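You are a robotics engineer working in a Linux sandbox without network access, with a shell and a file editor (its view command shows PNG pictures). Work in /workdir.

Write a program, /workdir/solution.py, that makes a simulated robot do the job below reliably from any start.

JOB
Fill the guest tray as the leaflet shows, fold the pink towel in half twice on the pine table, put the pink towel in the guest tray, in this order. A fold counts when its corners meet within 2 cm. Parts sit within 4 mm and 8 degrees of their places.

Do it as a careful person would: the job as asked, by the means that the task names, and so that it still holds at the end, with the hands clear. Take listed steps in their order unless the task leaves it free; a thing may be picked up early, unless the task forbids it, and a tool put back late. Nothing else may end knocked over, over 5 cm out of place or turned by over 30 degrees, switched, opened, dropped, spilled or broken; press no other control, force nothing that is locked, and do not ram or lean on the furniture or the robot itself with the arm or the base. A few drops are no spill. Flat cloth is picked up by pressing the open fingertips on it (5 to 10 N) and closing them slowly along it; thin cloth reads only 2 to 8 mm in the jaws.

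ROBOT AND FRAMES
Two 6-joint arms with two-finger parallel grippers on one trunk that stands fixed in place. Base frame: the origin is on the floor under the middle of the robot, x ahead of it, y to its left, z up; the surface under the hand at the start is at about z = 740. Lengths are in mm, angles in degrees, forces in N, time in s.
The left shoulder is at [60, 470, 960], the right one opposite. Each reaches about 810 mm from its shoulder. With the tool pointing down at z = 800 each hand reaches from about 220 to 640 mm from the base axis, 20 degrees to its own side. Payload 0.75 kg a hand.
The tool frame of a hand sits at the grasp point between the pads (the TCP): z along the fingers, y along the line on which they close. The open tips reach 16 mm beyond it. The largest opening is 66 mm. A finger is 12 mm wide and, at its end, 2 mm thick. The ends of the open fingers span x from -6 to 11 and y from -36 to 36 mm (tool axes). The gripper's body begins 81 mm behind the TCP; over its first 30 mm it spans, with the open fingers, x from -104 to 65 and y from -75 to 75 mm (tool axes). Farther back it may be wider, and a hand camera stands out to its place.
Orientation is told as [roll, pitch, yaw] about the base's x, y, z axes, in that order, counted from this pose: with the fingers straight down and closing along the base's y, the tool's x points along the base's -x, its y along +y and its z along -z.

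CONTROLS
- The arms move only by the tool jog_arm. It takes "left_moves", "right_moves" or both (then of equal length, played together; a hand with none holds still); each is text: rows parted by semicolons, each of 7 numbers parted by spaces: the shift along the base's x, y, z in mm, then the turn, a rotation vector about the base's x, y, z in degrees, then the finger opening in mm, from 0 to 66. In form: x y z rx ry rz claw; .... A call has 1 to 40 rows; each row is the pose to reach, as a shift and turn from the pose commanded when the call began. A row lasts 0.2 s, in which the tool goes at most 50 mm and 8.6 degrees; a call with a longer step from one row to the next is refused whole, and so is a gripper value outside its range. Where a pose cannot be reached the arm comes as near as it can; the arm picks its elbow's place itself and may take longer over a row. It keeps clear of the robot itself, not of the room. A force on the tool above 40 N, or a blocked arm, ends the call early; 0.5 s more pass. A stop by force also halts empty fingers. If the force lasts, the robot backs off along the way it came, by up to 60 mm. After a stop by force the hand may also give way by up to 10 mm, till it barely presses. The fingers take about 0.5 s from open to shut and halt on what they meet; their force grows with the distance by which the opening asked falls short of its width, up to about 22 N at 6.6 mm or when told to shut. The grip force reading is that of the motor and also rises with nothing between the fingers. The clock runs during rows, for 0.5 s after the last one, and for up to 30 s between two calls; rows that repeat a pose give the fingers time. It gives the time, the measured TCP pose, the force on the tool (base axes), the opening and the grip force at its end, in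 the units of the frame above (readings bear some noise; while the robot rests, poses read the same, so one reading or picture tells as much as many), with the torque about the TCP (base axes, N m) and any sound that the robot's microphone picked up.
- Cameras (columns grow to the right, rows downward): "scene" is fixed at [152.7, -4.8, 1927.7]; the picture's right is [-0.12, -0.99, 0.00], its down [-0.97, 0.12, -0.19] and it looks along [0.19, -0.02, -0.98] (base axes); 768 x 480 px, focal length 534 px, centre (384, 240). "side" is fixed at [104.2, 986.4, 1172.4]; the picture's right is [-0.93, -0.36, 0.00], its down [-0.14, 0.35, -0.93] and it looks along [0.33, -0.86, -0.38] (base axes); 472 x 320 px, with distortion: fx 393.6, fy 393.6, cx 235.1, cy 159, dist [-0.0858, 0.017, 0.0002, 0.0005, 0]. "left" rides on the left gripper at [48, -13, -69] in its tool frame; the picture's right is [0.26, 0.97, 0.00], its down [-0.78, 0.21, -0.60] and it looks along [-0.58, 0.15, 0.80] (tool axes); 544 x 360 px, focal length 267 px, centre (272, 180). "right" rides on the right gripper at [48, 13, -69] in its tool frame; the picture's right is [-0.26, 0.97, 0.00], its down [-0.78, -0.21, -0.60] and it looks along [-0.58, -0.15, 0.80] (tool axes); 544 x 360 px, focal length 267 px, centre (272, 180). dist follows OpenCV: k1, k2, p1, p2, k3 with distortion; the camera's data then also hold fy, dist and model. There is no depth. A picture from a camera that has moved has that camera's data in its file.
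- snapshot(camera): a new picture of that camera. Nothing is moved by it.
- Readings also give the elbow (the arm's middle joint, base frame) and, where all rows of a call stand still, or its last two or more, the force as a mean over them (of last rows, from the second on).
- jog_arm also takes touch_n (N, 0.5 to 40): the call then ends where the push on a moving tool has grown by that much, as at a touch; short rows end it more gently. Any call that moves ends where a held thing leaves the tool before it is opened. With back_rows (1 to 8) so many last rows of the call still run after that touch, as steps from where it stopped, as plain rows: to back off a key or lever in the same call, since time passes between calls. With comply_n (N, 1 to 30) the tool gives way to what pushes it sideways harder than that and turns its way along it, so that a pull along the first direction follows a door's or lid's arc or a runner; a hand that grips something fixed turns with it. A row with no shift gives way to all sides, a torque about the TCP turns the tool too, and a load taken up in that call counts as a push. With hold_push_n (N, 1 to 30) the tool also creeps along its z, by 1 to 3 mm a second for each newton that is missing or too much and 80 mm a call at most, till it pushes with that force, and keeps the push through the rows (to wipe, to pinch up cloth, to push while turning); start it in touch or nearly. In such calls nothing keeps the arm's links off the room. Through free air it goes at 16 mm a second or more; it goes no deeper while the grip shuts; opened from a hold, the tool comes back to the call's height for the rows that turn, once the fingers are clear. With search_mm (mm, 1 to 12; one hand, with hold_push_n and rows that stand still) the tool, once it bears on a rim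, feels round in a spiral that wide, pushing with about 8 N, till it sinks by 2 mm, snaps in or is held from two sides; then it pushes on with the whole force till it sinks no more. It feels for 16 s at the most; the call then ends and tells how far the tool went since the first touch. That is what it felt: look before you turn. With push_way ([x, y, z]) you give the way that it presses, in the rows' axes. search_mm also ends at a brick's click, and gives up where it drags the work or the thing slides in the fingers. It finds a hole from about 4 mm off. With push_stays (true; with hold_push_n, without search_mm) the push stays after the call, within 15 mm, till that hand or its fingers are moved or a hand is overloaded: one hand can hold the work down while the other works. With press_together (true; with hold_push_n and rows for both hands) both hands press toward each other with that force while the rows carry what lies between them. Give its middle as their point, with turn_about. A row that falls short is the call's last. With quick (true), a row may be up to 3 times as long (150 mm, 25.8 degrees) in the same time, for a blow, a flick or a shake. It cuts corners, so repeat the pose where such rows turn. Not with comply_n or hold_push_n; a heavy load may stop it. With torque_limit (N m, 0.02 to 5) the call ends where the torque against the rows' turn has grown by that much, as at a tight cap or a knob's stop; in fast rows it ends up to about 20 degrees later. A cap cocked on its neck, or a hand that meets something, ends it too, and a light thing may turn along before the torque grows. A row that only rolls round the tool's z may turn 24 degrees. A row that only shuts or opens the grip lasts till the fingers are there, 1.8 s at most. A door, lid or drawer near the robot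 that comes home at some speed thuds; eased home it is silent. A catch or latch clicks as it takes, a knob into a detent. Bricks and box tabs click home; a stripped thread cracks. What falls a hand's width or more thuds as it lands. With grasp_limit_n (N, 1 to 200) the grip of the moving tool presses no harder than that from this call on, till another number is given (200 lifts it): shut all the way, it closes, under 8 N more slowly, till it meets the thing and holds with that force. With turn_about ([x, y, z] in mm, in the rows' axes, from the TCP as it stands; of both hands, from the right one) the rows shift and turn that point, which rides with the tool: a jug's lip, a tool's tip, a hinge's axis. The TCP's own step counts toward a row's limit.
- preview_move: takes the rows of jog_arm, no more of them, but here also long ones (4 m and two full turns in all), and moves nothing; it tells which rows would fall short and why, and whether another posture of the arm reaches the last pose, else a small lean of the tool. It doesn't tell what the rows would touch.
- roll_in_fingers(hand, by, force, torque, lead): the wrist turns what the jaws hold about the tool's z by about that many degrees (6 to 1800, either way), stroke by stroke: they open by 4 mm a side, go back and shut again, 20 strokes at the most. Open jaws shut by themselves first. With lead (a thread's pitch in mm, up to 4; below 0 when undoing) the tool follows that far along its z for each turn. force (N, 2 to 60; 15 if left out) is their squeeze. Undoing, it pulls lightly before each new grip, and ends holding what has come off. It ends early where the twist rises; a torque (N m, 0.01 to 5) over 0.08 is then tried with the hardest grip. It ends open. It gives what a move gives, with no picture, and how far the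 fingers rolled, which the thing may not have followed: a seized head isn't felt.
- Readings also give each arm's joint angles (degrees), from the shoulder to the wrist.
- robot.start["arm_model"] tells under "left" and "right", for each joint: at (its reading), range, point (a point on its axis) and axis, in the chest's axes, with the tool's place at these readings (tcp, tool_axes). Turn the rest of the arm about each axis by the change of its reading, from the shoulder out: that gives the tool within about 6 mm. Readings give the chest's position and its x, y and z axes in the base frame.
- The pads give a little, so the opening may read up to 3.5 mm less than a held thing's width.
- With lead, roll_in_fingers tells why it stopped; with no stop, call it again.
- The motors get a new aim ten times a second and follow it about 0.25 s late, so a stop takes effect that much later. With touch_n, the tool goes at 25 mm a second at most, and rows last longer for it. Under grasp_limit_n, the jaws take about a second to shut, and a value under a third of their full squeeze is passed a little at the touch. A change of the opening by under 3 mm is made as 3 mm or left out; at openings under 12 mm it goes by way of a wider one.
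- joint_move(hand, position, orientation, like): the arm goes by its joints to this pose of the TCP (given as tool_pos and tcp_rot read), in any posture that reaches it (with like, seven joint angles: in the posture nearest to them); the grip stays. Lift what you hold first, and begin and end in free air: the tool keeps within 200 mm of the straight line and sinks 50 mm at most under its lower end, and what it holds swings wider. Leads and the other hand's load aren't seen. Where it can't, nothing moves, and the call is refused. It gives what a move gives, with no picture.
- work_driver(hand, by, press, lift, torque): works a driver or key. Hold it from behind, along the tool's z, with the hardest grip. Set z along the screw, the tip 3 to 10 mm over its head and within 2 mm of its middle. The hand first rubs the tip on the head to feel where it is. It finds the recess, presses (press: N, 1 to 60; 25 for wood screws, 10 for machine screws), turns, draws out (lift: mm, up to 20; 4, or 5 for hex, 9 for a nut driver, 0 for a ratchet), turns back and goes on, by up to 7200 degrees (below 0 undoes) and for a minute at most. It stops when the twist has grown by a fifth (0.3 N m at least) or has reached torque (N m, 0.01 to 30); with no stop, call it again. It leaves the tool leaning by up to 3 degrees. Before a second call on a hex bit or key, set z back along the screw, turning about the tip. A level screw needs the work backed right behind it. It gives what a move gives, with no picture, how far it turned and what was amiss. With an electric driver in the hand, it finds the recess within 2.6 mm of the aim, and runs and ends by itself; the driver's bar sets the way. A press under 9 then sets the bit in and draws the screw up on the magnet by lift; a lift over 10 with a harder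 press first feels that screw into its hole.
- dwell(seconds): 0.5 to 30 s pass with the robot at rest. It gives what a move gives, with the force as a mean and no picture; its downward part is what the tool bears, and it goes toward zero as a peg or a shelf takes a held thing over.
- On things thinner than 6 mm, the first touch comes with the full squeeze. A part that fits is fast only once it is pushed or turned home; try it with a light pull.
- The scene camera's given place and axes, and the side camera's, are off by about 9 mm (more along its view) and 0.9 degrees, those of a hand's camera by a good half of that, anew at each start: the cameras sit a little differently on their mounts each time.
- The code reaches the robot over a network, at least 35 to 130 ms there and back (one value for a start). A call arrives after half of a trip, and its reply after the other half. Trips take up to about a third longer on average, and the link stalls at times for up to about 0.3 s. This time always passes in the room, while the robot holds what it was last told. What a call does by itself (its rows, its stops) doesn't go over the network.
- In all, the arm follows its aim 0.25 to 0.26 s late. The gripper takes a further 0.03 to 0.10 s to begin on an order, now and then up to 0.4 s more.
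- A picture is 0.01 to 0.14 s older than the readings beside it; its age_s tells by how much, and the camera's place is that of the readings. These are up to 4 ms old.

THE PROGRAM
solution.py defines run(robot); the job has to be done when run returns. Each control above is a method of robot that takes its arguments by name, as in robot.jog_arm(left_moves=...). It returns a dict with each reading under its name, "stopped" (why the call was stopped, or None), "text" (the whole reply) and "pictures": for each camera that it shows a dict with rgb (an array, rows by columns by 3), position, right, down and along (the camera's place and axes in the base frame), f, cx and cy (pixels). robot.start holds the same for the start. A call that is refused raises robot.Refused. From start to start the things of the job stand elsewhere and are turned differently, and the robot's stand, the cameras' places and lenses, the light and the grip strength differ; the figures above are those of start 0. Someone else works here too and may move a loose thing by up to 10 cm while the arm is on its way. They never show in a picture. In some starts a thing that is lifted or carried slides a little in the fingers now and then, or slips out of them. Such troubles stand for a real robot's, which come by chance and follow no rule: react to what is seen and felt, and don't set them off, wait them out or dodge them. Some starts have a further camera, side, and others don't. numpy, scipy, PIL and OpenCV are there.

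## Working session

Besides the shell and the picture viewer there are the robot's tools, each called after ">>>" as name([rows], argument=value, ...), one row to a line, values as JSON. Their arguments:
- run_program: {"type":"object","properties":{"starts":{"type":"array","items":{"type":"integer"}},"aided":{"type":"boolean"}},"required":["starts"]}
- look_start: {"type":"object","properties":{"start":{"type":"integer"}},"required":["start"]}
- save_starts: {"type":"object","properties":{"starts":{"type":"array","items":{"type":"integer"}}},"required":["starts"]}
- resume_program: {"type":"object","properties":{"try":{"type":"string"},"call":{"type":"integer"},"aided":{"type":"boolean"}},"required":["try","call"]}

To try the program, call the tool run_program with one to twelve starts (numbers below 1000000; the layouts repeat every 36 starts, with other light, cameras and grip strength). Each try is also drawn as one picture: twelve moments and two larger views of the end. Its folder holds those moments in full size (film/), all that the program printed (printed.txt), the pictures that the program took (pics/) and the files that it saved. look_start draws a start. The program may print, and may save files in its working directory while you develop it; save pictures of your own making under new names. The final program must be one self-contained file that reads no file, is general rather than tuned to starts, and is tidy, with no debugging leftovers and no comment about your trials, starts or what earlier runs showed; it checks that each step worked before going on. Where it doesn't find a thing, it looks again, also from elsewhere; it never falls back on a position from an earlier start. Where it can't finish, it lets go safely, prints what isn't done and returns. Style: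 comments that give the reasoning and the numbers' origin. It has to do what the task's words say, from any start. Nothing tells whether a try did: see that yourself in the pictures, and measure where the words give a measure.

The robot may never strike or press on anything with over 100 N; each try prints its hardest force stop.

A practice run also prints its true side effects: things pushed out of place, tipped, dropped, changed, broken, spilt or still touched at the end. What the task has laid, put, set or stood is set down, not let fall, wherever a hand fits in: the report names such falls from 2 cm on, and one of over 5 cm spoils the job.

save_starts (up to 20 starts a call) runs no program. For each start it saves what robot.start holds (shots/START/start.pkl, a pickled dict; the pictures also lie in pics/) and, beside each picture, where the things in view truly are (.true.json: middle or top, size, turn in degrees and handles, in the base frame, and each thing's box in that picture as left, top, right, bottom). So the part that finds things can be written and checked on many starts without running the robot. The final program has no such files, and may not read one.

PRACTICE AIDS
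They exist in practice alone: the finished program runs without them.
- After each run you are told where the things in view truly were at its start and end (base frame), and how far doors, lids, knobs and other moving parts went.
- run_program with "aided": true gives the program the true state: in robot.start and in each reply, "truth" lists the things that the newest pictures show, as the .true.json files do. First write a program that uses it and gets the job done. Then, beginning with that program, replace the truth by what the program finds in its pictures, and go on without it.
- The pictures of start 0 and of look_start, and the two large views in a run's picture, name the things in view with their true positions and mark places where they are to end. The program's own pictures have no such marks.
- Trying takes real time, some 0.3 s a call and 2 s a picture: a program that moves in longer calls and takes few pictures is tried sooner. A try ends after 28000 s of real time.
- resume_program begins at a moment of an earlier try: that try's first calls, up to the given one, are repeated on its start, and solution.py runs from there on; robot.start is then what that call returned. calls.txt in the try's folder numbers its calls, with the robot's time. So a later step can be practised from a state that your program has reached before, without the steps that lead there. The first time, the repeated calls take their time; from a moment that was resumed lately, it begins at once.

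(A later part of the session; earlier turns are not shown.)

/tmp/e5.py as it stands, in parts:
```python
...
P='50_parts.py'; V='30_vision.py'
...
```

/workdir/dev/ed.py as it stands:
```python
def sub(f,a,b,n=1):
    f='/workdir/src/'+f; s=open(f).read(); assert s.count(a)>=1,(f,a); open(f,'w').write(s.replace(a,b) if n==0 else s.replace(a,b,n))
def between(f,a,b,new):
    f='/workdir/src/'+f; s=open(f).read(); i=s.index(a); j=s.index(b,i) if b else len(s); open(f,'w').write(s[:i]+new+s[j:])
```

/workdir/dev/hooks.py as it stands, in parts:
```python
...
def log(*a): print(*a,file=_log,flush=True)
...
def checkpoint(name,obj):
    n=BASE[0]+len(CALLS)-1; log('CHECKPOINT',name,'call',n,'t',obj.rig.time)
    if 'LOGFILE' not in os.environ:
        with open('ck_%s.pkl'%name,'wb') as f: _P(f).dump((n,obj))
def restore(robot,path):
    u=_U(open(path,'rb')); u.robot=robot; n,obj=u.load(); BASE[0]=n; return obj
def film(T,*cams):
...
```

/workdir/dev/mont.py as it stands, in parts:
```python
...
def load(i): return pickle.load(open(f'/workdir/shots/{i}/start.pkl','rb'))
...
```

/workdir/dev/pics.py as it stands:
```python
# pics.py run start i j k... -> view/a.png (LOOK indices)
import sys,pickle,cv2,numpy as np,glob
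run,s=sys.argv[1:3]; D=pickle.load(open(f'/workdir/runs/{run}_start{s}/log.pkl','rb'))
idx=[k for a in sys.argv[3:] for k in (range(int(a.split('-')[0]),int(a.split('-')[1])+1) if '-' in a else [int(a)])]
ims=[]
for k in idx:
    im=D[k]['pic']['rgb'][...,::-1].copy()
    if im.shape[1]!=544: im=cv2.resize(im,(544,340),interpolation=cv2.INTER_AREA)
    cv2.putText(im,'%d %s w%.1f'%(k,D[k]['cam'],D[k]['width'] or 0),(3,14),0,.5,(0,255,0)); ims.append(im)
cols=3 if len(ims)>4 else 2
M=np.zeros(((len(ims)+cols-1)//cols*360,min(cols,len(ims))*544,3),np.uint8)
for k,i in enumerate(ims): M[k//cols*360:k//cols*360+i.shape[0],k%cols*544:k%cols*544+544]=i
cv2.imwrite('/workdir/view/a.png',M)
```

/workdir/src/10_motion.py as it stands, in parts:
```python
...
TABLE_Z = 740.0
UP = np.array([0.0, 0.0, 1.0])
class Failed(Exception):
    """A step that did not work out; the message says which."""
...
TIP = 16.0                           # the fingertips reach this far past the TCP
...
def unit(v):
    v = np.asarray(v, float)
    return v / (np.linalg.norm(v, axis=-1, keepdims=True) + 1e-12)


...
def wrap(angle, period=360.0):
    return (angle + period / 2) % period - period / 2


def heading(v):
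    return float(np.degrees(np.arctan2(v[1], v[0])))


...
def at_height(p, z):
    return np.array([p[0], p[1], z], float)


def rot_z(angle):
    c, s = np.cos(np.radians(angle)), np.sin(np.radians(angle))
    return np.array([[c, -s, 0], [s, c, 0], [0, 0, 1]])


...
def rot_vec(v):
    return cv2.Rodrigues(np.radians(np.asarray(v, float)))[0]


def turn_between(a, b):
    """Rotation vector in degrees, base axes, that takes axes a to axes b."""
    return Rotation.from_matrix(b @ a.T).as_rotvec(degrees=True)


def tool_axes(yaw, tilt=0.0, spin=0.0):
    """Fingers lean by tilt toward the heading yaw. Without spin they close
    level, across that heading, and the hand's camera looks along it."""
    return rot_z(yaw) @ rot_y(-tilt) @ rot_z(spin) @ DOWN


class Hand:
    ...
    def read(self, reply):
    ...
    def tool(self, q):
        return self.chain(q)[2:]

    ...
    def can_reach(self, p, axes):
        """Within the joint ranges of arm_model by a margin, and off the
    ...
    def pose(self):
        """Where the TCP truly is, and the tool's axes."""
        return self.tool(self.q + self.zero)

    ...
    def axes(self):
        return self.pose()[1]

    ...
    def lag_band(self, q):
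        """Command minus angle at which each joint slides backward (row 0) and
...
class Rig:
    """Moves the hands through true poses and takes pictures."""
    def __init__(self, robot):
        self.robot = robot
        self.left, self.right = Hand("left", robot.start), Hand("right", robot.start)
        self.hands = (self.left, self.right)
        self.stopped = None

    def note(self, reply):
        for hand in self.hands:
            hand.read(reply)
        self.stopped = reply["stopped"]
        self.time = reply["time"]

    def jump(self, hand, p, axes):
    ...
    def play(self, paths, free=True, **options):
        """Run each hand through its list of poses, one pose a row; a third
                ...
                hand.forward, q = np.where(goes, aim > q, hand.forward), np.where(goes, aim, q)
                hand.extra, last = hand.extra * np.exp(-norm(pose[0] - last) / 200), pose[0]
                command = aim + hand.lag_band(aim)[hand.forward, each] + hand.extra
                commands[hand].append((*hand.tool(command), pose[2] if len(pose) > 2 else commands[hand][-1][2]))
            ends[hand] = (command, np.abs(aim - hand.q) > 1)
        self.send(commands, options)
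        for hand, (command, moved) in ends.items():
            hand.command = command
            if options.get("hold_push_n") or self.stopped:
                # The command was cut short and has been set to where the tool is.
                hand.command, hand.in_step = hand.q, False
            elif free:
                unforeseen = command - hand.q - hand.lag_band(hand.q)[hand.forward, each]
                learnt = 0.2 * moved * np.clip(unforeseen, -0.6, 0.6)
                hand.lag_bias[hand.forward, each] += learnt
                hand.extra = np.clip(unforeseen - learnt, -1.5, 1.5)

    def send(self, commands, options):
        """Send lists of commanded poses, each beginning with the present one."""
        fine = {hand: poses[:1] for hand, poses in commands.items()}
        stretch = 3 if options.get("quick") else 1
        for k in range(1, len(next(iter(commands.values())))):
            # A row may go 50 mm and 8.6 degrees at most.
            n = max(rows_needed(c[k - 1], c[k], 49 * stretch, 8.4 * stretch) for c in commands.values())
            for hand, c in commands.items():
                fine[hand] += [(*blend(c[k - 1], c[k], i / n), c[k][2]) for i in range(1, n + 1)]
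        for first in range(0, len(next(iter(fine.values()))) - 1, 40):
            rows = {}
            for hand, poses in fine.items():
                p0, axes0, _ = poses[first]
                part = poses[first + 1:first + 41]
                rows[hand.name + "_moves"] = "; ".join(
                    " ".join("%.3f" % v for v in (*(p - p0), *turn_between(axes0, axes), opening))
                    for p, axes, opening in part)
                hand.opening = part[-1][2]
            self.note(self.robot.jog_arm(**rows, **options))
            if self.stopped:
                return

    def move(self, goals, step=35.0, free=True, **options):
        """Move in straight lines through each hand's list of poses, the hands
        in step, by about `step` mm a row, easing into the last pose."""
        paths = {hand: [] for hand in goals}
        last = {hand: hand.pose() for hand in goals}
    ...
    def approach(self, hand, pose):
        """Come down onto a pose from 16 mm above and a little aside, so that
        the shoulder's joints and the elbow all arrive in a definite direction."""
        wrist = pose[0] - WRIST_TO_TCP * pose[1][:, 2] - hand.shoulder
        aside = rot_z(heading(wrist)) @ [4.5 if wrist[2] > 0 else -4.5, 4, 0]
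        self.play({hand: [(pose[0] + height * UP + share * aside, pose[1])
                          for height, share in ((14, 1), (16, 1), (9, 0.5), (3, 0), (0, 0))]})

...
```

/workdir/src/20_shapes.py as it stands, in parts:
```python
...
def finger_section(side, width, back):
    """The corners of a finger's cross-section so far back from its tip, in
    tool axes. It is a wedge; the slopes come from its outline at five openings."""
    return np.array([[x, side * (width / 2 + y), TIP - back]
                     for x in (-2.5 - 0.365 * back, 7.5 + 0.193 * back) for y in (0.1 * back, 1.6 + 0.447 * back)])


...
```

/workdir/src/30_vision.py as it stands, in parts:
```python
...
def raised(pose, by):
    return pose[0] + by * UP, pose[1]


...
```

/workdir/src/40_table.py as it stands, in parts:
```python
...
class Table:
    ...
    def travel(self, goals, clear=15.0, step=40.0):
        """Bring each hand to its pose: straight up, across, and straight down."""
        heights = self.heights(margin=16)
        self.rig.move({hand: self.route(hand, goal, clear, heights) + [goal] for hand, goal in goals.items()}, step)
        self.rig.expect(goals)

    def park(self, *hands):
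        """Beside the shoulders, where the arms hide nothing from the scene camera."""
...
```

```bash
cd /workdir; for s in 23 21 17; do echo == $s; sed -n '/CHECKPOINT diag/,$p' runs/020_start$s/log.txt | grep -v "^   fit" | sed 's/  */ /g' | cut -c1-200; done | tail -n +9; python3 dev/pics.py 020 3 85-102
```

```text
pinch right [475.4 48.2 757.6] tilt 28 skew 7
 down [array([ 8.7, 7.3, 11.1])]
 widths [0.0] [0.0]
FILM 102 t540 ([[511, 186, 743], [244, 114, 743], [453, 375, 838], [388, 364, 1070]], 0.4) L [ 386. 366. 1079.] 3.6 R [ 396. -30. 1090.] 0.0
FILM 104 t546 ([[533, 160, 743], [264, 223, 743], [463, 361, 763], [251, 364, 754]], 0.51) L [248. 366. 765.] 3.6 R [258. -36. 775.] 0.0
FILM 105 t552 ([[533, 160, 743], [264, 223, 743], [463, 360, 763], [238, 360, 755]], 0.52) L [ 236. 629. 1023.] 39.6 R [ 249. -632. 1031.] 40.0
sides [357, 276, 242, 225]
CHECKPOINT flat call 410 t 552.5
== 21
CHECKPOINT diag call 383 t 505.4
FILM 96 t509 ([[446, -13, 883], [383, -95, 1124], [424, 229, 885], [387, 325, 1136]], 0.39) L [ 385. 328. 1139.] 1.5 R [ 385. -103. 1137.] 2.2
FILM 98 t512 ([[584, -31, 955], [384, -72, 1129], [516, 227, 911], [389, 307, 1131]], 0.51) L [ 385. 310. 1135.] 1.5 R [ 384. -80. 1143.] 2.2
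FILM 100 t518 ([[496, -10, 743], [259, -118, 761], [470, 217, 746], [252, 340, 767]], 0.61) L [251. 345. 769.] 1.5 R [ 259. -122. 773.] 2.2
CHECKPOINT tri call 392 t 517.5
apex 0 [np.float64(238.62278600292885), -1, np.float64(216.09484937995558), -1]
FILM 101 t521 ([[497, -8, 743], [252, -137, 746], [469, 217, 745], [251, 340, 766]], 0.61) L [250. 346. 768.] 1.5 R [ 264. -124. 842.] 40.3
pinch right [494. -8. 757.4] tilt 16 skew 3
 down [array([14.8, 14.2, 17.1])]
 widths [0.0] [0.0]
FILM 103 t533 ([[528, 119, 743], [270, 35, 743], [383, 393, 815], [391, 307, 1078]], 0.38) L [ 389. 311. 1081.] 1.5 R [ 396. -85. 1090.] 0.0
FILM 105 t539 ([[550, 91, 743], [281, 142, 743], [483, 422, 743], [254, 304, 767]], 0.55) L [253. 310. 770.] 1.5 R [259. -85. 772.] 0.0
FILM 106 t547 ([[550, 91, 743], [281, 142, 743], [489, 424, 743], [249, 296, 747]], 0.56) L [ 240. 631. 1023.] 40.5 R [ 247. -627. 1027.] 40.0
sides [364, 274, 350, 272]
CHECKPOINT flat call 410 t 546.7
== 17
```

View /workdir/view/a.png

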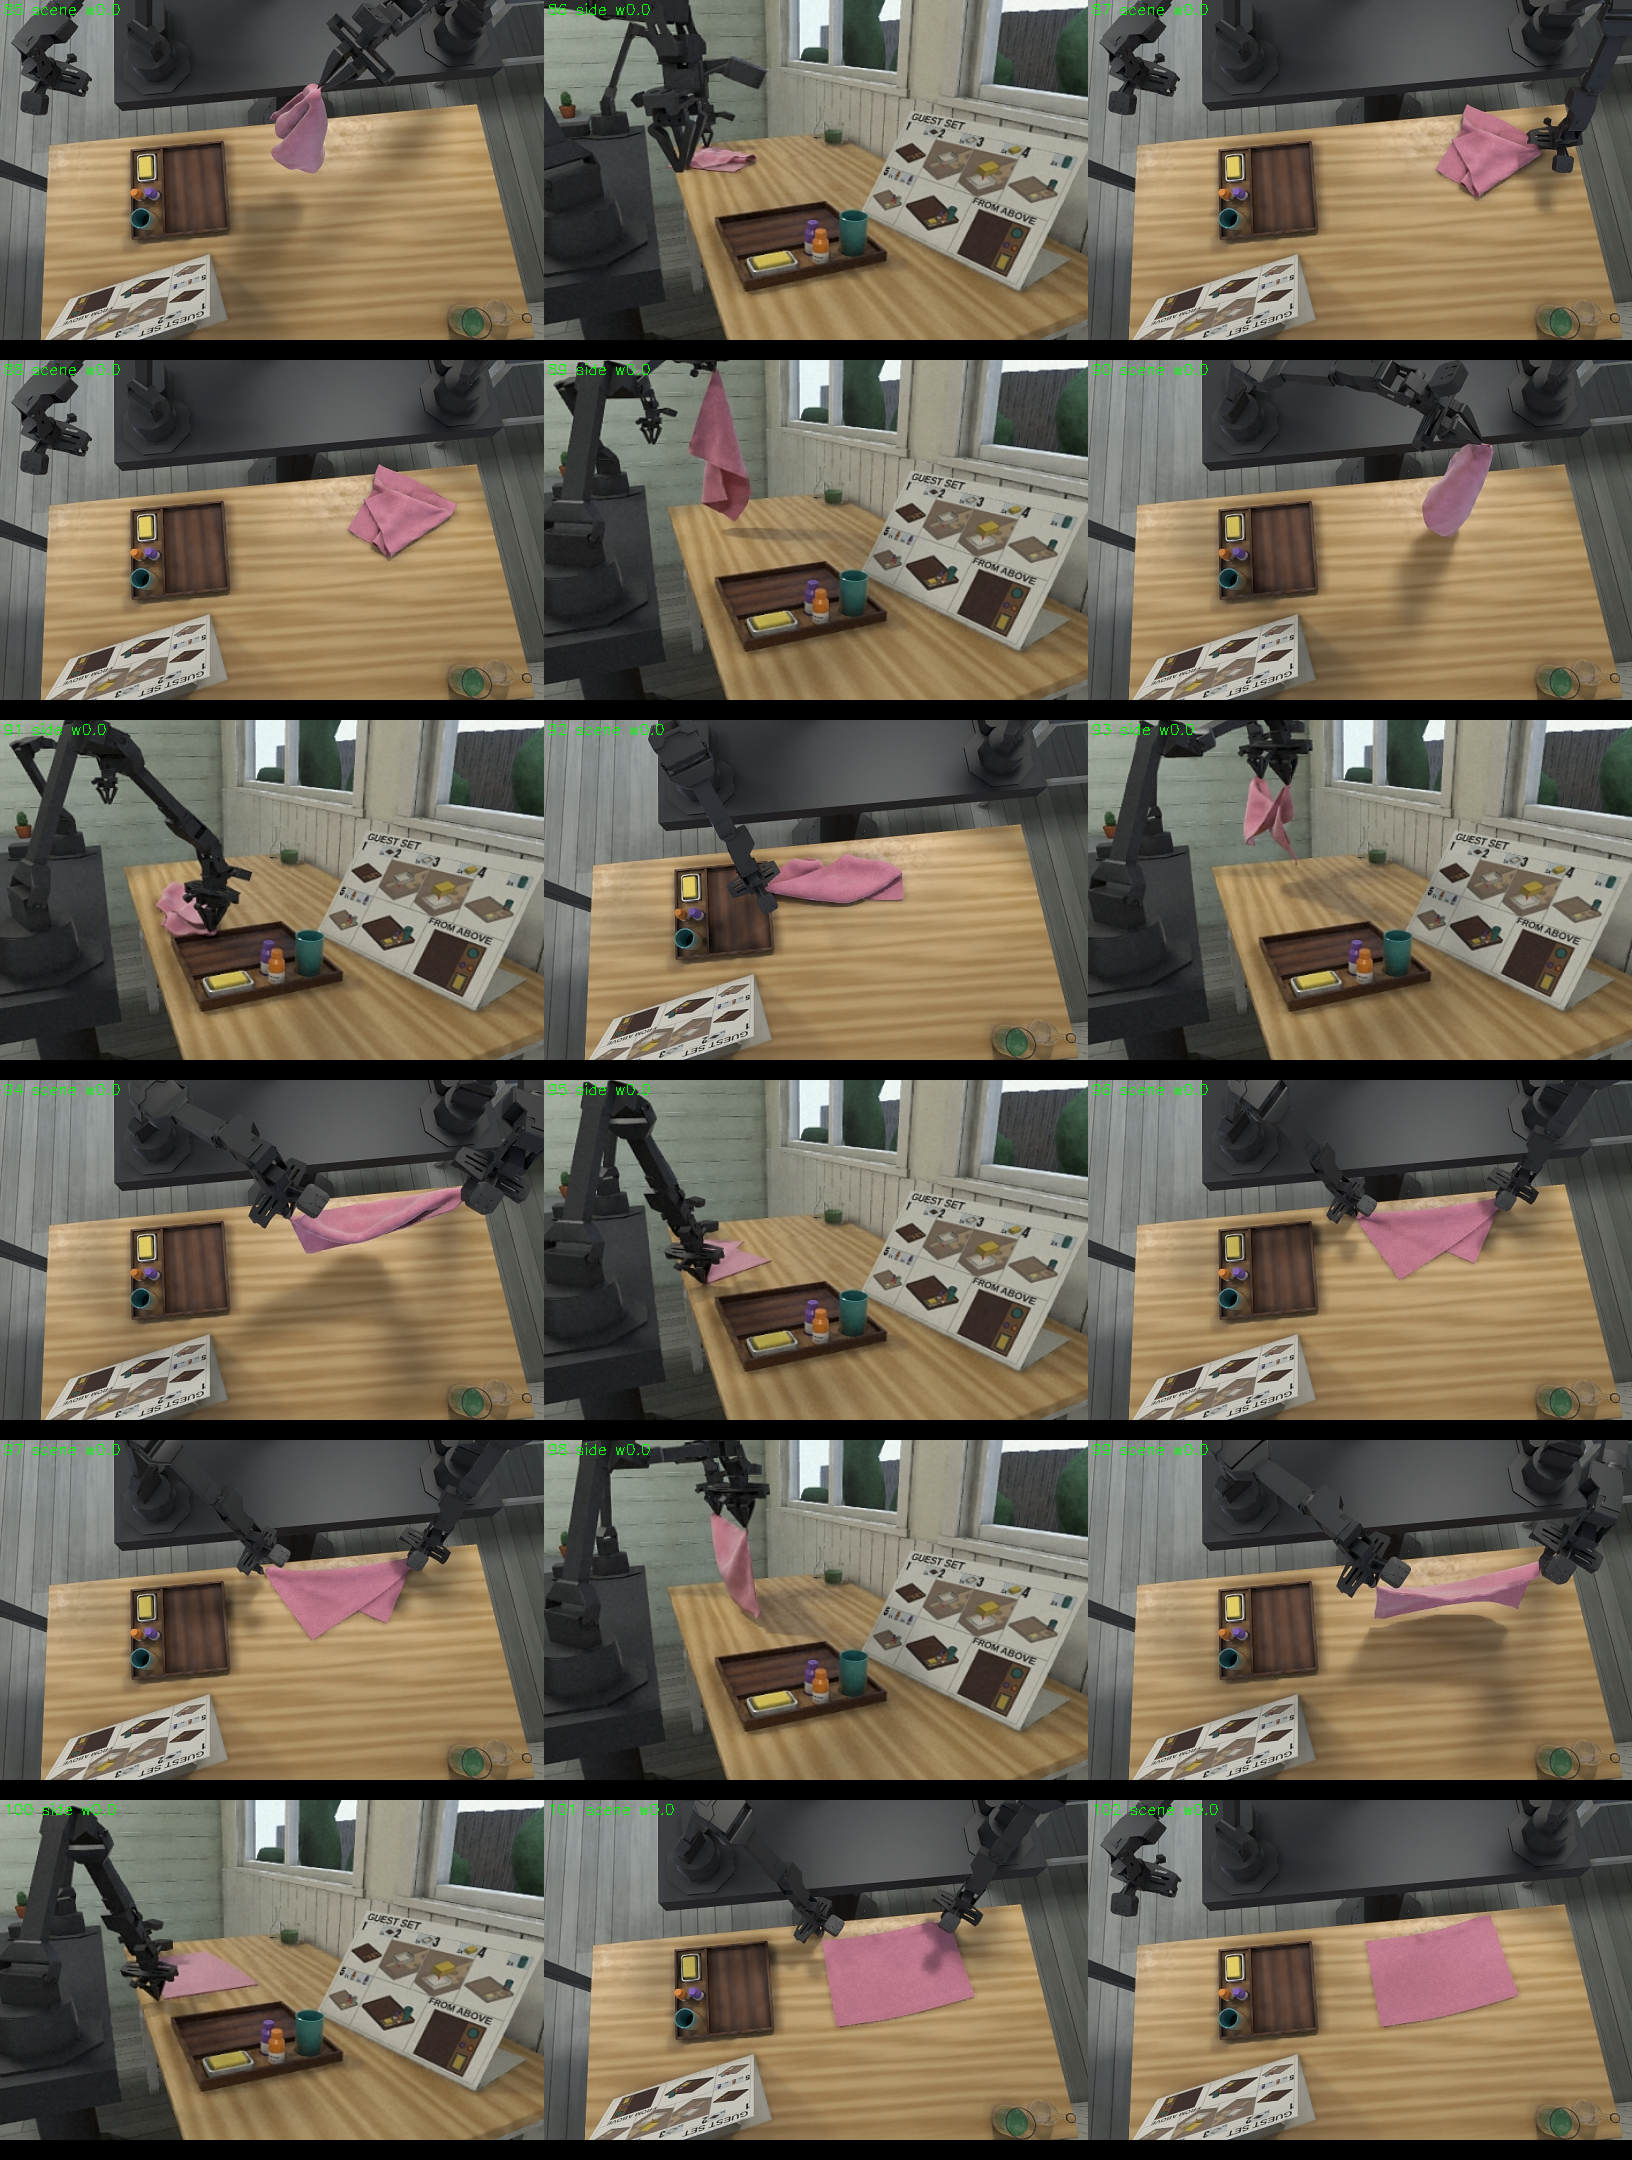

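```bash
cd /workdir; cat dev/sl.py; python3 - <<'E'
import pickle,numpy as np
np.set_printoptions(precision=1,suppress=True,linewidth=200)
C=pickle.load(open('runs/020_start21/calls.pkl','rb'))
for i in range(383,405):
    n,k,r=C[i]
    if n=='snapshot': continue
    m=k.get('right_moves','')
    print(i,n,r.get('time'),r.get('right_tool_pos'),r.get('right_tcp_rot'),r.get('right_width'),r.get('right_contact_force'),r.get('right_joint angles'),len(m.split(';')),m.split(';')[-1],r.get('stopped'))
    t=r['text']; 
    for l in t.split('\n'):
        if not l.startswith(('time','left_','right_','chest')): print('      ',l[:200])
E
```

```text
import sys,pickle,numpy as np
run,s,hn,name=sys.argv[1:5]; a,b=int(sys.argv[5]),int(sys.argv[6])
C=pickle.load(open(f'/workdir/runs/{run}_start{s}/calls.pkl','rb'))
for i in range(a,b+1):
    n,k,r=C[i]; t=[t for t in r.get('truth') or [] if t['name'].endswith(name) and 'top' not in t]
    t=t and (t[0]['centre'],t[0].get('tilt'))
    if n=='snapshot': print(i,'snap',k['camera'],t)
    else: print(i,n[:3],len(k.get(hn+'_moves','').split(';')),r['time'],r[hn+'_tool_pos'],'w',r[hn+'_width'],r[hn+'_finger_force'],t or '',r['stopped'] or '',[l for l in r['text'].split('\n') if 'sound' in l or 'heard' in l])
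383 jog_arm 505.4 [343.3, -217.0, 793.7] [1.7, -2.8, 41.9] 2.2 [0.0, -0.7, 1.6] [40.9, 22.2, 0.0, 115.5, 2.7, 39.7, -3.1] 1  None
       left joints allow a turn about the tool's z of: [250.0, -90.0]
384 jog_arm 509.1 [376.5, -93.0, 1139.6] [2.4, -22.7, 52.0] 2.2 [-6.1, -6.8, -5.9] [48.4, 13.6, 0.0, 59.8, 3.8, 84.2, -3.7] 16  32.791 121.850 352.045 14.972 -13.560 10.611 0.000 None
       left joints allow a turn about the tool's z of: [150.0, -190.0]
       right joints allow a turn about the tool's z of: [180.0, -170.0]
387 jog_arm 511.8 [375.5, -69.8, 1145.1] [2.0, -22.6, 52.4] 2.2 [-6.1, -7.2, -7.3] [50.7, 18.5, 0.0, 51.3, 2.6, 87.7, -1.7] 10  0.851 21.335 1.972 0.480 -0.424 0.189 0.000 None
       left joints allow a turn about the tool's z of: [160.0, -190.0]
       right joints allow a turn about the tool's z of: [170.0, -170.0]
390 jog_arm 517.5 [252.4, -116.0, 774.7] [2.3, -22.6, 49.1] 2.2 [1.0, 1.1, 1.7] [63.0, 22.4, 0.0, 126.0, -18.7, 9.6, 31.3] 25  -140.990 -43.299 -381.863 -1.122 1.607 -2.982 0.000 None
       right hand out of reach, approached as far as the arm can: row 24 (row 24: the arm would meet the robot's body; short by 12.0 mm and 0.0 degrees)
       left joints allow a turn about the tool's z of: [0.0, 0.0]
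       right joints allow a turn about the tool's z of: [0.0, 0.0]
393 jog_arm 519.0 [251.7, -117.1, 773.4] [2.2, -22.3, 49.4] 40.3 [0.2, -0.9, 1.7] [63.0, 22.6, 0.0, 126.1, -18.1, 9.7, 30.4] 2  0.000 0.000 0.000 0.000 0.000 0.000 40.000 None
       right joints allow a turn about the tool's z of: [0.0, 0.0]
394 jog_arm 520.6 [257.0, -116.8, 843.0] [1.4, -21.5, 51.3] 40.3 [-1.2, -0.4, -5.1] [62.1, 11.8, 0.0, 123.3, -6.3, 23.6, 15.8] 5  10.255 4.385 85.044 1.080 -1.302 1.346 40.000 None
       right joints allow a turn about the tool's z of: [160.0, -190.0]
396 jog_arm 523.3 [501.4, 5.1, 803.3] [-0.2, -19.4, 81.0] 44.2 [-10.8, -10.3, 0.2] [43.6, 65.1, 0.0, 32.6, 12.5, 67.1, -40.8] 10  244.512 115.052 -45.264 -4.504 -1.229 29.374 44.000 None
       right joints allow a turn about the tool's z of: [210.0, -130.0]
397 jog_arm 524.8 [502.0, 8.5, 781.0] [-0.9, -20.8, 81.9] 44.2 [5.6, 6.7, -0.7] [43.6, 66.1, 0.0, 35.3, 13.5, 62.1, -42.8] 5  -1.573 4.861 -18.826 1.236 -0.826 0.445 44.000 None
       right joints allow a turn about the tool's z of: [210.0, -130.0]
398 jog_arm 526.5 [504.4, 15.5, 777.9] [-1.4, -21.7, 81.5] 44.2 [7.7, 5.7, -2.8] [44.0, 67.7, 0.0, 32.8, 13.4, 61.8, -41.8] 5  2.104 9.401 11.788 1.928 -1.621 -0.561 44.000 None
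       right joints allow a turn about the tool's z of: [210.0, -130.0]
399 jog_arm 528.8 [482.2, 13.5, 771.4] [-1.2, -21.2, 80.9] 0.0 [8.0, 6.9, -3.5] [45.4, 62.3, 0.0, 45.1, 13.6, 55.3, -41.4] 9  -18.801 0.985 -3.147 -0.239 0.337 -0.277 0.000 None
       right joints allow a turn about the tool's z of: [210.0, -130.0]
400 jog_arm 530.2 [492.8, 20.7, 826.2] [-1.8, -22.3, 82.0] 0.0 [-2.0, -1.6, -4.3] [45.0, 61.2, 0.0, 36.7, 13.1, 63.5, -40.6] 4  10.591 6.088 58.688 1.127 -1.394 0.389 0.000 None
       right joints allow a turn about the tool's z of: [210.0, -130.0]
401 jog_arm 533.4 [388.5, -74.6, 1092.8] [2.3, -23.5, 51.7] 0.0 [-1.3, -0.7, -2.7] [49.0, 15.6, 0.0, 66.3, 3.4, 74.8, -3.4] 13  -111.413 -106.093 250.514 3.192 4.831 -27.947 0.000 None
       left joints allow a turn about the tool's z of: [150.0, -190.0]
       right joints allow a turn about the tool's z of: [170.0, -170.0]
404 jog_arm 539.3 [251.5, -78.5, 773.2] [2.1, -22.4, 49.5] 0.0 [0.2, 2.7, 2.8] [65.8, 26.4, 0.0, 118.2, -17.1, 14.0, 31.7] 26  -137.478 0.892 -342.758 -2.355 2.667 -2.200 0.000 None
       left hand out of reach, approached as far as the arm can: row 26 (row 26: the arm would meet the robot's body; short by 7.0 mm and 0.0 degrees)
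       left joints allow a turn about the tool's z of: [0.0, -20.0]
       right joints allow a turn about the tool's z of: [0.0, 0.0]
```

```bash
cd /workdir
python3 - <<'E'
exec(open('dev/ed.py').read())
sub('10_motion.py','''        self.stopped = reply["stopped"]
''','''        self.stopped = reply["stopped"]
        self.short = [hand for hand in self.hands if hand.name + " hand out of reach" in reply["text"]]
''')
sub('10_motion.py','''        self.stopped = None
''','''        self.stopped, self.short = None, []
''')
sub('10_motion.py','''            if options.get("hold_push_n") or self.stopped:
                # The command was cut short and has been set to where the tool is.
                hand.command, hand.in_step = hand.q, False
''','''            if self.stopped:
                # The command was cut short and has been set to where the tool is.
                hand.command, hand.in_step = hand.q, False
            elif hand in self.short:
                # The robot has changed the command, to keep clear of itself.
                hand.command, hand.in_step = hand.q + hand.lag_band(hand.q)[hand.forward, each], False
''')
E
cat dev/build.sh; grep -h "out of reach" -r runs/020_start*/calls.txt | head -3; python3 - <<'E'
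import pickle,glob,re,numpy as np
for f in sorted(glob.glob('/workdir/runs/020_start*/calls.pkl')):
    C=pickle.load(open(f,'rb'))
    for i,(n,k,r) in enumerate(C):
        for l in r.get('text','').split('\n'):
            if 'out of reach' in l:
                h=l.split()[0]; print(f[14:27],i,r[h+'_tool_pos'],r[h+'_tcp_rot'],len(k[h+'_moves'].split(';')),l[:5],l[58:190])
E
```

```text
#!/bin/bash
# build.sh [dev files appended after hooks]
cd /workdir; if [ $# -gt 0 ]; then cat src/*.py dev/hooks.py "$@" > solution.py; else cat src/*.py > solution.py; fi; python3 -m py_compile solution.py
020_start0/ca 373 [262.8, -127.9, 768.9] [0.9, -18.8, 46.6] 25 right  row 24 (row 24: the arm would meet the robot's body; short by 5.0 mm and 0.0 degrees)
020_start0/ca 387 [263.6, -91.5, 767.6] [1.3, -19.3, 46.9] 26 right  row 26 (row 26: the arm would meet the robot's body; short by 5.0 mm and 0.0 degrees)
020_start2/ca 252 [242.3, -64.7, 812.4] [-0.1, -41.3, -58.4] 4 left  row 1 (row 1: the arm would meet the robot's body; short by 4.0 mm and 0.0 degrees)
020_start2/ca 390 [256.9, -119.9, 772.2] [0.5, -19.7, 48.3] 26 right  row 25 (row 25: the arm would meet the robot's body; short by 6.0 mm and 0.0 degrees)
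020_start2/ca 404 [259.8, -85.9, 770.1] [0.7, -19.6, 48.4] 26 right  row 26 (row 26: the arm would meet the robot's body; short by 7.0 mm and 0.0 degrees)
020_start21/c 390 [252.4, -116.0, 774.7] [2.3, -22.6, 49.1] 25 right  row 24 (row 24: the arm would meet the robot's body; short by 12.0 mm and 0.0 degrees)
020_start21/c 404 [247.6, 310.2, 768.7] [1.4, -8.5, -43.9] 26 left  row 26 (row 26: the arm would meet the robot's body; short by 7.0 mm and 0.0 degrees)
020_start23/c 390 [250.5, -60.1, 778.2] [-1.0, -22.1, 54.4] 25 right  row 24 (row 24: the arm would meet the robot's body; short by 16.0 mm and 0.0 degrees)
020_start7/ca 417 [250.6, -15.4, 774.0] [1.4, -21.1, 49.0] 25 right  row 24 (row 24: the arm would meet the robot's body; short by 7.0 mm and 0.0 degrees)
020_start7/ca 431 [255.0, 424.4, 766.9] [2.8, -11.4, -36.4] 28 left  row 28 (row 28: the arm would meet the robot's body; short by 3.0 mm and 0.0 degrees)
020_start7/ca 431 [254.8, 14.8, 770.1] [1.2, -20.4, 49.1] 28 right  row 28 (row 28: the arm would meet the robot's body; short by 4.0 mm and 0.0 degrees)
```

```bash
cd /workdir; cat > dev/tw.py <<'E'
def tip_height(axes, opening):
    pts=np.vstack([finger_section(s,opening,0) for s in (-1,1)])
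    return TABLE_Z-(pts@axes[2]).min()
def corners(): return np.array(TRUTH['pink towel']['own_corners'])
def flatv(v): return unit(np.asarray(v)*[1,1,0])
def bis(c,k): return flatv(unit(c[k-1]-c[k])+unit(c[(k+1)%4]-c[k]))
FT=np.array([2.5,0,TIP])
def stance(hand,spot,yaw,opening,z=0):
    """least tilt about closing axis"""
    for tilt in sorted(range(-40,41,2),key=abs):
        a=tool_axes(yaw,tilt); p=at_height(spot-a@FT,tip_height(a,opening)+z)
        if hand.can_reach(p,a) and hand.can_reach(p+40*UP,a): return p,a,tilt
    return None
def pinch(T,goals,opening=46,press=4,cams=()):
    """goals: hand:(grip point, inward, yaw)"""
    rig=T.rig; P={}
    for h,(g,u,yaw) in goals.items():
        s=stance(h,g-u*opening/2,yaw,opening)
        if s is None: raise Failed('no reach %s %s'%(g,yaw))
        P[h]=s[:2]; log('pinch',h.name,s[0],'yaw %.0f'%yaw,'tilt',s[2])
    T.travel({h:(*raised(b,40),opening) for h,b in P.items()},20)
    for h,b in P.items(): rig.approach(h,raised(b,14))
    if cams: film(T,*cams)
    rig.move({h:[raised(b,-press)] for h,b in P.items()},6,free=False)
    log(' down',[h.place-b[0] for h,b in P.items()])
    rig.play({h:[(b[0]-press*UP+goals[h][1]*(opening-w)/2*.9,b[1],w) for w in [*np.linspace(opening,0,9)[1:],0]] for h,b in P.items()},False)
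    log(' closed',[(h.width,h.place+h.axes@FT-at_height(goals[h][0],TABLE_Z)) for h in P])
    if cams: film(T,*cams)
def fold(T,ends,rise,z,n=14,cams=()):
    """ends: hand:(target grip point, yaw0, yaw1)"""
    rig=T.rig; paths={}
    for h,(t,y0,y1) in ends.items():
        p0,a0=h.pose(); f0=at_height(p0+a0@FT,TABLE_Z); s=stance(h,t,y1,0,z); log('to',h.name,s[0],'tilt',s[2]); paths[h]=[]
        rest=turn_between(rot_z(y1-y0)@a0,s[1])
        for th in np.arange(1,n+1)/n:
            e=(1-np.cos(np.pi*th))/2*.5+th*.5
            a=rot_vec(e*rest)@rot_z(e*(y1-y0))@a0
            f=f0+(at_height(t,TABLE_Z)-f0)*e+UP*(rise*np.sin(np.pi*th)+z*th+tip_height(a,0)-TABLE_Z+(a@FT)[2])
            paths[h].append((f-a@FT,a))
    rig.play({h:p[:n//2] for h,p in paths.items()},False); film(T,'side','scene')
    rig.play({h:p[n//2:] for h,p in paths.items()},False)
    log(' end',[(h.width,h.place-p[-1][0]) for h,p in paths.items()]); film(T,'side',*cams)
def release(T,out,opening=36):
    rig=T.rig
    rig.play({h:[(h.place+u*w/2,h.axes,w) for w in np.linspace(0,opening,5)[1:]] for h,u in out.items()},False)
    film(T)
    rig.move({h:[raised(h.pose(),60)] for h in out},15)
def d3(a,b): return (a-b).round(0)
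E
cat > dev/exp7.py <<'E'
@guarded
def run(robot):
    T=restore(robot,'/workdir/runs/020_start3/ck_flat.pkl'); T.side=True; rig=T.rig; L,R=rig.hands; rig.short=[]
    c=film(T,'scene'); T.towel=T.towel&False
    o=np.argsort(c[:,0]); near=sorted(o[:2],key=lambda k:c[k,1]); far=sorted(o[2:],key=lambda k:c[k,1]); s=25
    G={h:(c[k]+s*bis(c,k),bis(c,k),heading(bis(c,k))+90*h.side) for h,k in zip((R,L),far)}
    G={h:(g,u,wrap(y)) for h,(g,u,y) in G.items()}
    pinch(T,G,cams=('left','right'))
    E={h:(c[k]+s*bis(c,k),G[h][2],G[h][2]+wrap(heading(bis(c,k))-90*h.side-G[h][2])) for h,k in zip((R,L),near)}; log(E.values())
    fold(T,E,105,9,cams=('left','right'))
    release(T,{h:-bis(c,k) for h,k in zip((R,L),near)}); c1=film(T,'left','right','side')
    log('fold1',[d3(c1[a],c1[b]) for a,b in zip(far,near)],'base moved',[d3(c1[b],c[b]) for b in near])
    T.park(); c=film(T,'scene'); checkpoint('fold1',T)
    # fold 2
    along=flatv(c[near[0]]-c[near[1]]); across=np.cross(along,UP); across*=np.sign(across[0])
    g=c[near[1]]+across*55+along*22; t=c[near[0]]+across*55-along*22; yaw=heading(across)
    pinch(T,{L:(g,along,yaw)},cams=('left',))
    fold(T,{L:(t,yaw,yaw)},170,15,20,cams=('left',))
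    release(T,{L:along}); c1=film(T,'left','side'); log('fold2',[d3(c1[k],c1[near[0]]) for k in (far[0],far[1],near[1])],d3(c1[near[0]],c[near[0]]))
    T.park(); c=film(T,'scene'); checkpoint('fold2',T)
    # where the platform begins
    for yaw,tilt,z in ((0,0,757),(90,0,757),(180,0,757),(0,20,757),(0,40,757),(0,0,800),(0,40,800),(0,40,850)):
        p0,a0=L.tool(L.command); a=tool_axes(yaw if yaw<180 else -150,tilt); rv=turn_between(a0,a)
        rows=[(np.array([330,100,900])-p0,rv)]+[(np.array([x,100,z])-p0,rv) for x in (330,150)]
        r=robot.preview_move(left_moves='; '.join(' '.join('%.1f'%v for v in (*p,*v,40)) for p,v in rows)); log(yaw,tilt,z,r['text'][:400])
E
dev/build.sh dev/tw.py dev/exp7.py
```

```text
(no output)
```

>>> resume_program(try="020_start3", call=381, aided=true)

```text
start 3: the program ran to its end; ended at 547 s after 30 calls; force stops 0; side effects: guest towel is still touched; picture: runs/021_start3/film.png
truly, at the start (base frame, mm): soap dish middle [626.0, 257.0, 750.0], turned 169.0 degrees; guest soap middle [342.0, 129.0, 752.0], turned 140.0 degrees; tumbler middle [400.0, 285.0, 784.0], turned -171.0 degrees; guest lotion middle [578.0, 171.0, 780.0], turned 19.0 degrees; guest shampoo middle [442.0, 390.0, 780.0], turned 36.0 degrees; pink towel middle [508.0, -75.0, 761.0], its own corners [[404.0, -126.0, 743.0], [497.0, -150.0, 748.0], [650.0, -168.0, 743.0], [432.0, -102.0, 803.0]], 28% lying open; pine table top [615.0, -150.0, 740.0], turned -90.0 degrees; guest tray top [445.0, -388.0, 745.0], turned -90.0 degrees
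truly, at the end (base frame, mm): soap dish middle [369.0, -532.0, 755.0], turned 90.0 degrees; guest soap middle [369.0, -534.0, 761.0], turned 91.0 degrees; tumbler middle [536.0, -530.0, 789.0], turned 93.0 degrees; guest lotion middle [458.0, -510.0, 784.0], turned 30.0 degrees; guest shampoo middle [457.0, -552.0, 784.0], turned -59.0 degrees; pink towel middle [374.0, 95.0, 747.0], its own corners [[318.0, -124.0, 743.0], [322.0, -107.0, 764.0], [307.0, 281.0, 771.0], [288.0, 285.0, 748.0]], 51% lying open; pine table top [615.0, -150.0, 740.0], turned -90.0 degrees; guest tray top [445.0, -388.0, 745.0], turned -90.0 degrees; guest tray middle [445.0, -435.0, 752.0], turned -90.0 degrees
CRASH TypeError("'NoneType' object is not subscriptable")
```

```bash
cd /workdir; ls -t runs | head -3; cat runs/$(ls -t runs | head -1)/log.txt | sed 's/  */ /g' | cut -c1-420
```

```text
021_start3
020_start7
020_start21
FILM 0 t512 ([[318, -119, 743], [594, -100, 743], [541, 335, 743], [272, 293, 750]], 0.98) L [ 230. 629. 1019.] 40.4 R [ 231. -630. 1021.] 40.0
pinch right [ 590.5 -101.1 757.6] yaw 50 tilt 20
pinch left [541.8 331.9 756. ] yaw -37 tilt 0
FILM 2 t520 ([[318, -119, 743], [594, -100, 743], [541, 335, 743], [272, 293, 750]], 0.98) L [541. 332. 770.] 46.4 R [ 593. -101. 774.] 46.0
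 down [array([3.8, 1.4, 5.6]), array([ 2.7, -0.9, 1.8])]
 closed [(3.8, array([ 6.9, -1.1, 8. ])), (2.5, array([4.9, 2. , 2.7]))]
FILM 4 t524 ([[324, -124, 743], [580, -85, 742], [530, 312, 746], [281, 301, 750]], 0.98) L [533. 316. 759.] 2.5 R [579. -88. 764.] 3.8
dict_values([(array([334. , -99.8, 743. ]), 50.44234405172929, 140.15012873555534), (array([291.9, 277.8, 750. ]), -37.080453551792175, -127.38318346626454)])
to right [332.1 -98.2 765. ] tilt 0
to left [290.3 275.8 765. ] tilt 0
FILM 6 t526 ([[324, -124, 743], [454, -90, 843], [409, 293, 852], [281, 301, 750]], 0.62) L [412. 296. 865.] 2.5 R [457. -94. 866.] 3.8
 end [(3.6, array([2.8, 0.5, 2.8])), (2.4, array([0.4, 0.7, 0.6]))]
FILM 9 t528 ([[320, -123, 743], [331, -99, 745], [288, 274, 752], [280, 301, 745]], 0.51) L [291. 277. 766.] 2.4 R [335. -98. 768.] 3.6
FILM 9 t530 ([[318, -124, 743], [331, -101, 750], [280, 282, 749], [277, 300, 744]], 0.51) L [277. 286. 766.] 36.0 R [ 325. -110. 769.] 36.0
FILM 12 t531 ([[318, -124, 743], [322, -107, 764], [284, 287, 753], [278, 300, 747]], 0.52) L [278. 286. 825.] 35.9 R [ 325. -111. 828.] 35.9
fold1 [array([ 4., 17., 21.]), array([ 6., -13., 6.])] base moved [array([ 0., -5., 0.]), array([ 6., 7., -3.])]
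FILM 13 t538 ([[318, -124, 743], [322, -107, 764], [284, 287, 753], [278, 300, 747]], 0.52) L [ 229. 629. 1019.] 35.9 R [ 229. -630. 1019.] 35.9
CHECKPOINT fold1 call 405 t 537.5
pinch left [335.2 306.4 756. ] yaw 5 tilt 0
FILM 14 t543 ([[318, -124, 743], [322, -107, 764], [284, 287, 753], [278, 300, 747]], 0.52) L [335. 306. 770.] 45.8 R [ 230. -631. 1020.] 35.9
 down [array([ 2. , -2.5, 4.1])]
 closed [(2.5, array([ 9.5, -1.9, 5.9]))]
FILM 15 t547 ([[318, -124, 743], [322, -107, 764], [307, 281, 771], [288, 285, 748]], 0.51) L [346. 282. 762.] 2.5 R [ 230. -631. 1020.] 35.9
Traceback (most recent call last):
 File "solution.py", line 1494, in run
 try: main(Recorder(robot))
 ~~~~^^^^^^^^^^^^^^^^^
 File "solution.py", line 1589, in run
 fold(T,{L:(t,yaw,yaw)},170,15,20,cams=('left',))
 ~~~~^^^^^^^^^^^^^^^^^^^^^^^^^^^^^^^^^^^^^^^^^^^^
 File "solution.py", line 1556, in fold
 p0,a0=h.pose(); f0=at_height(p0+a0@FT,TABLE_Z); s=stance(h,t,y1,0,z); log('to',h.name,s[0],'tilt',s[2]); paths[h]=[]
 ~^^^
TypeError: 'NoneType' object is not subscriptable
```

```bash
cd /workdir; python3 dev/pics.py 021 3 1-4 8-15
```

```text
(no output)
```

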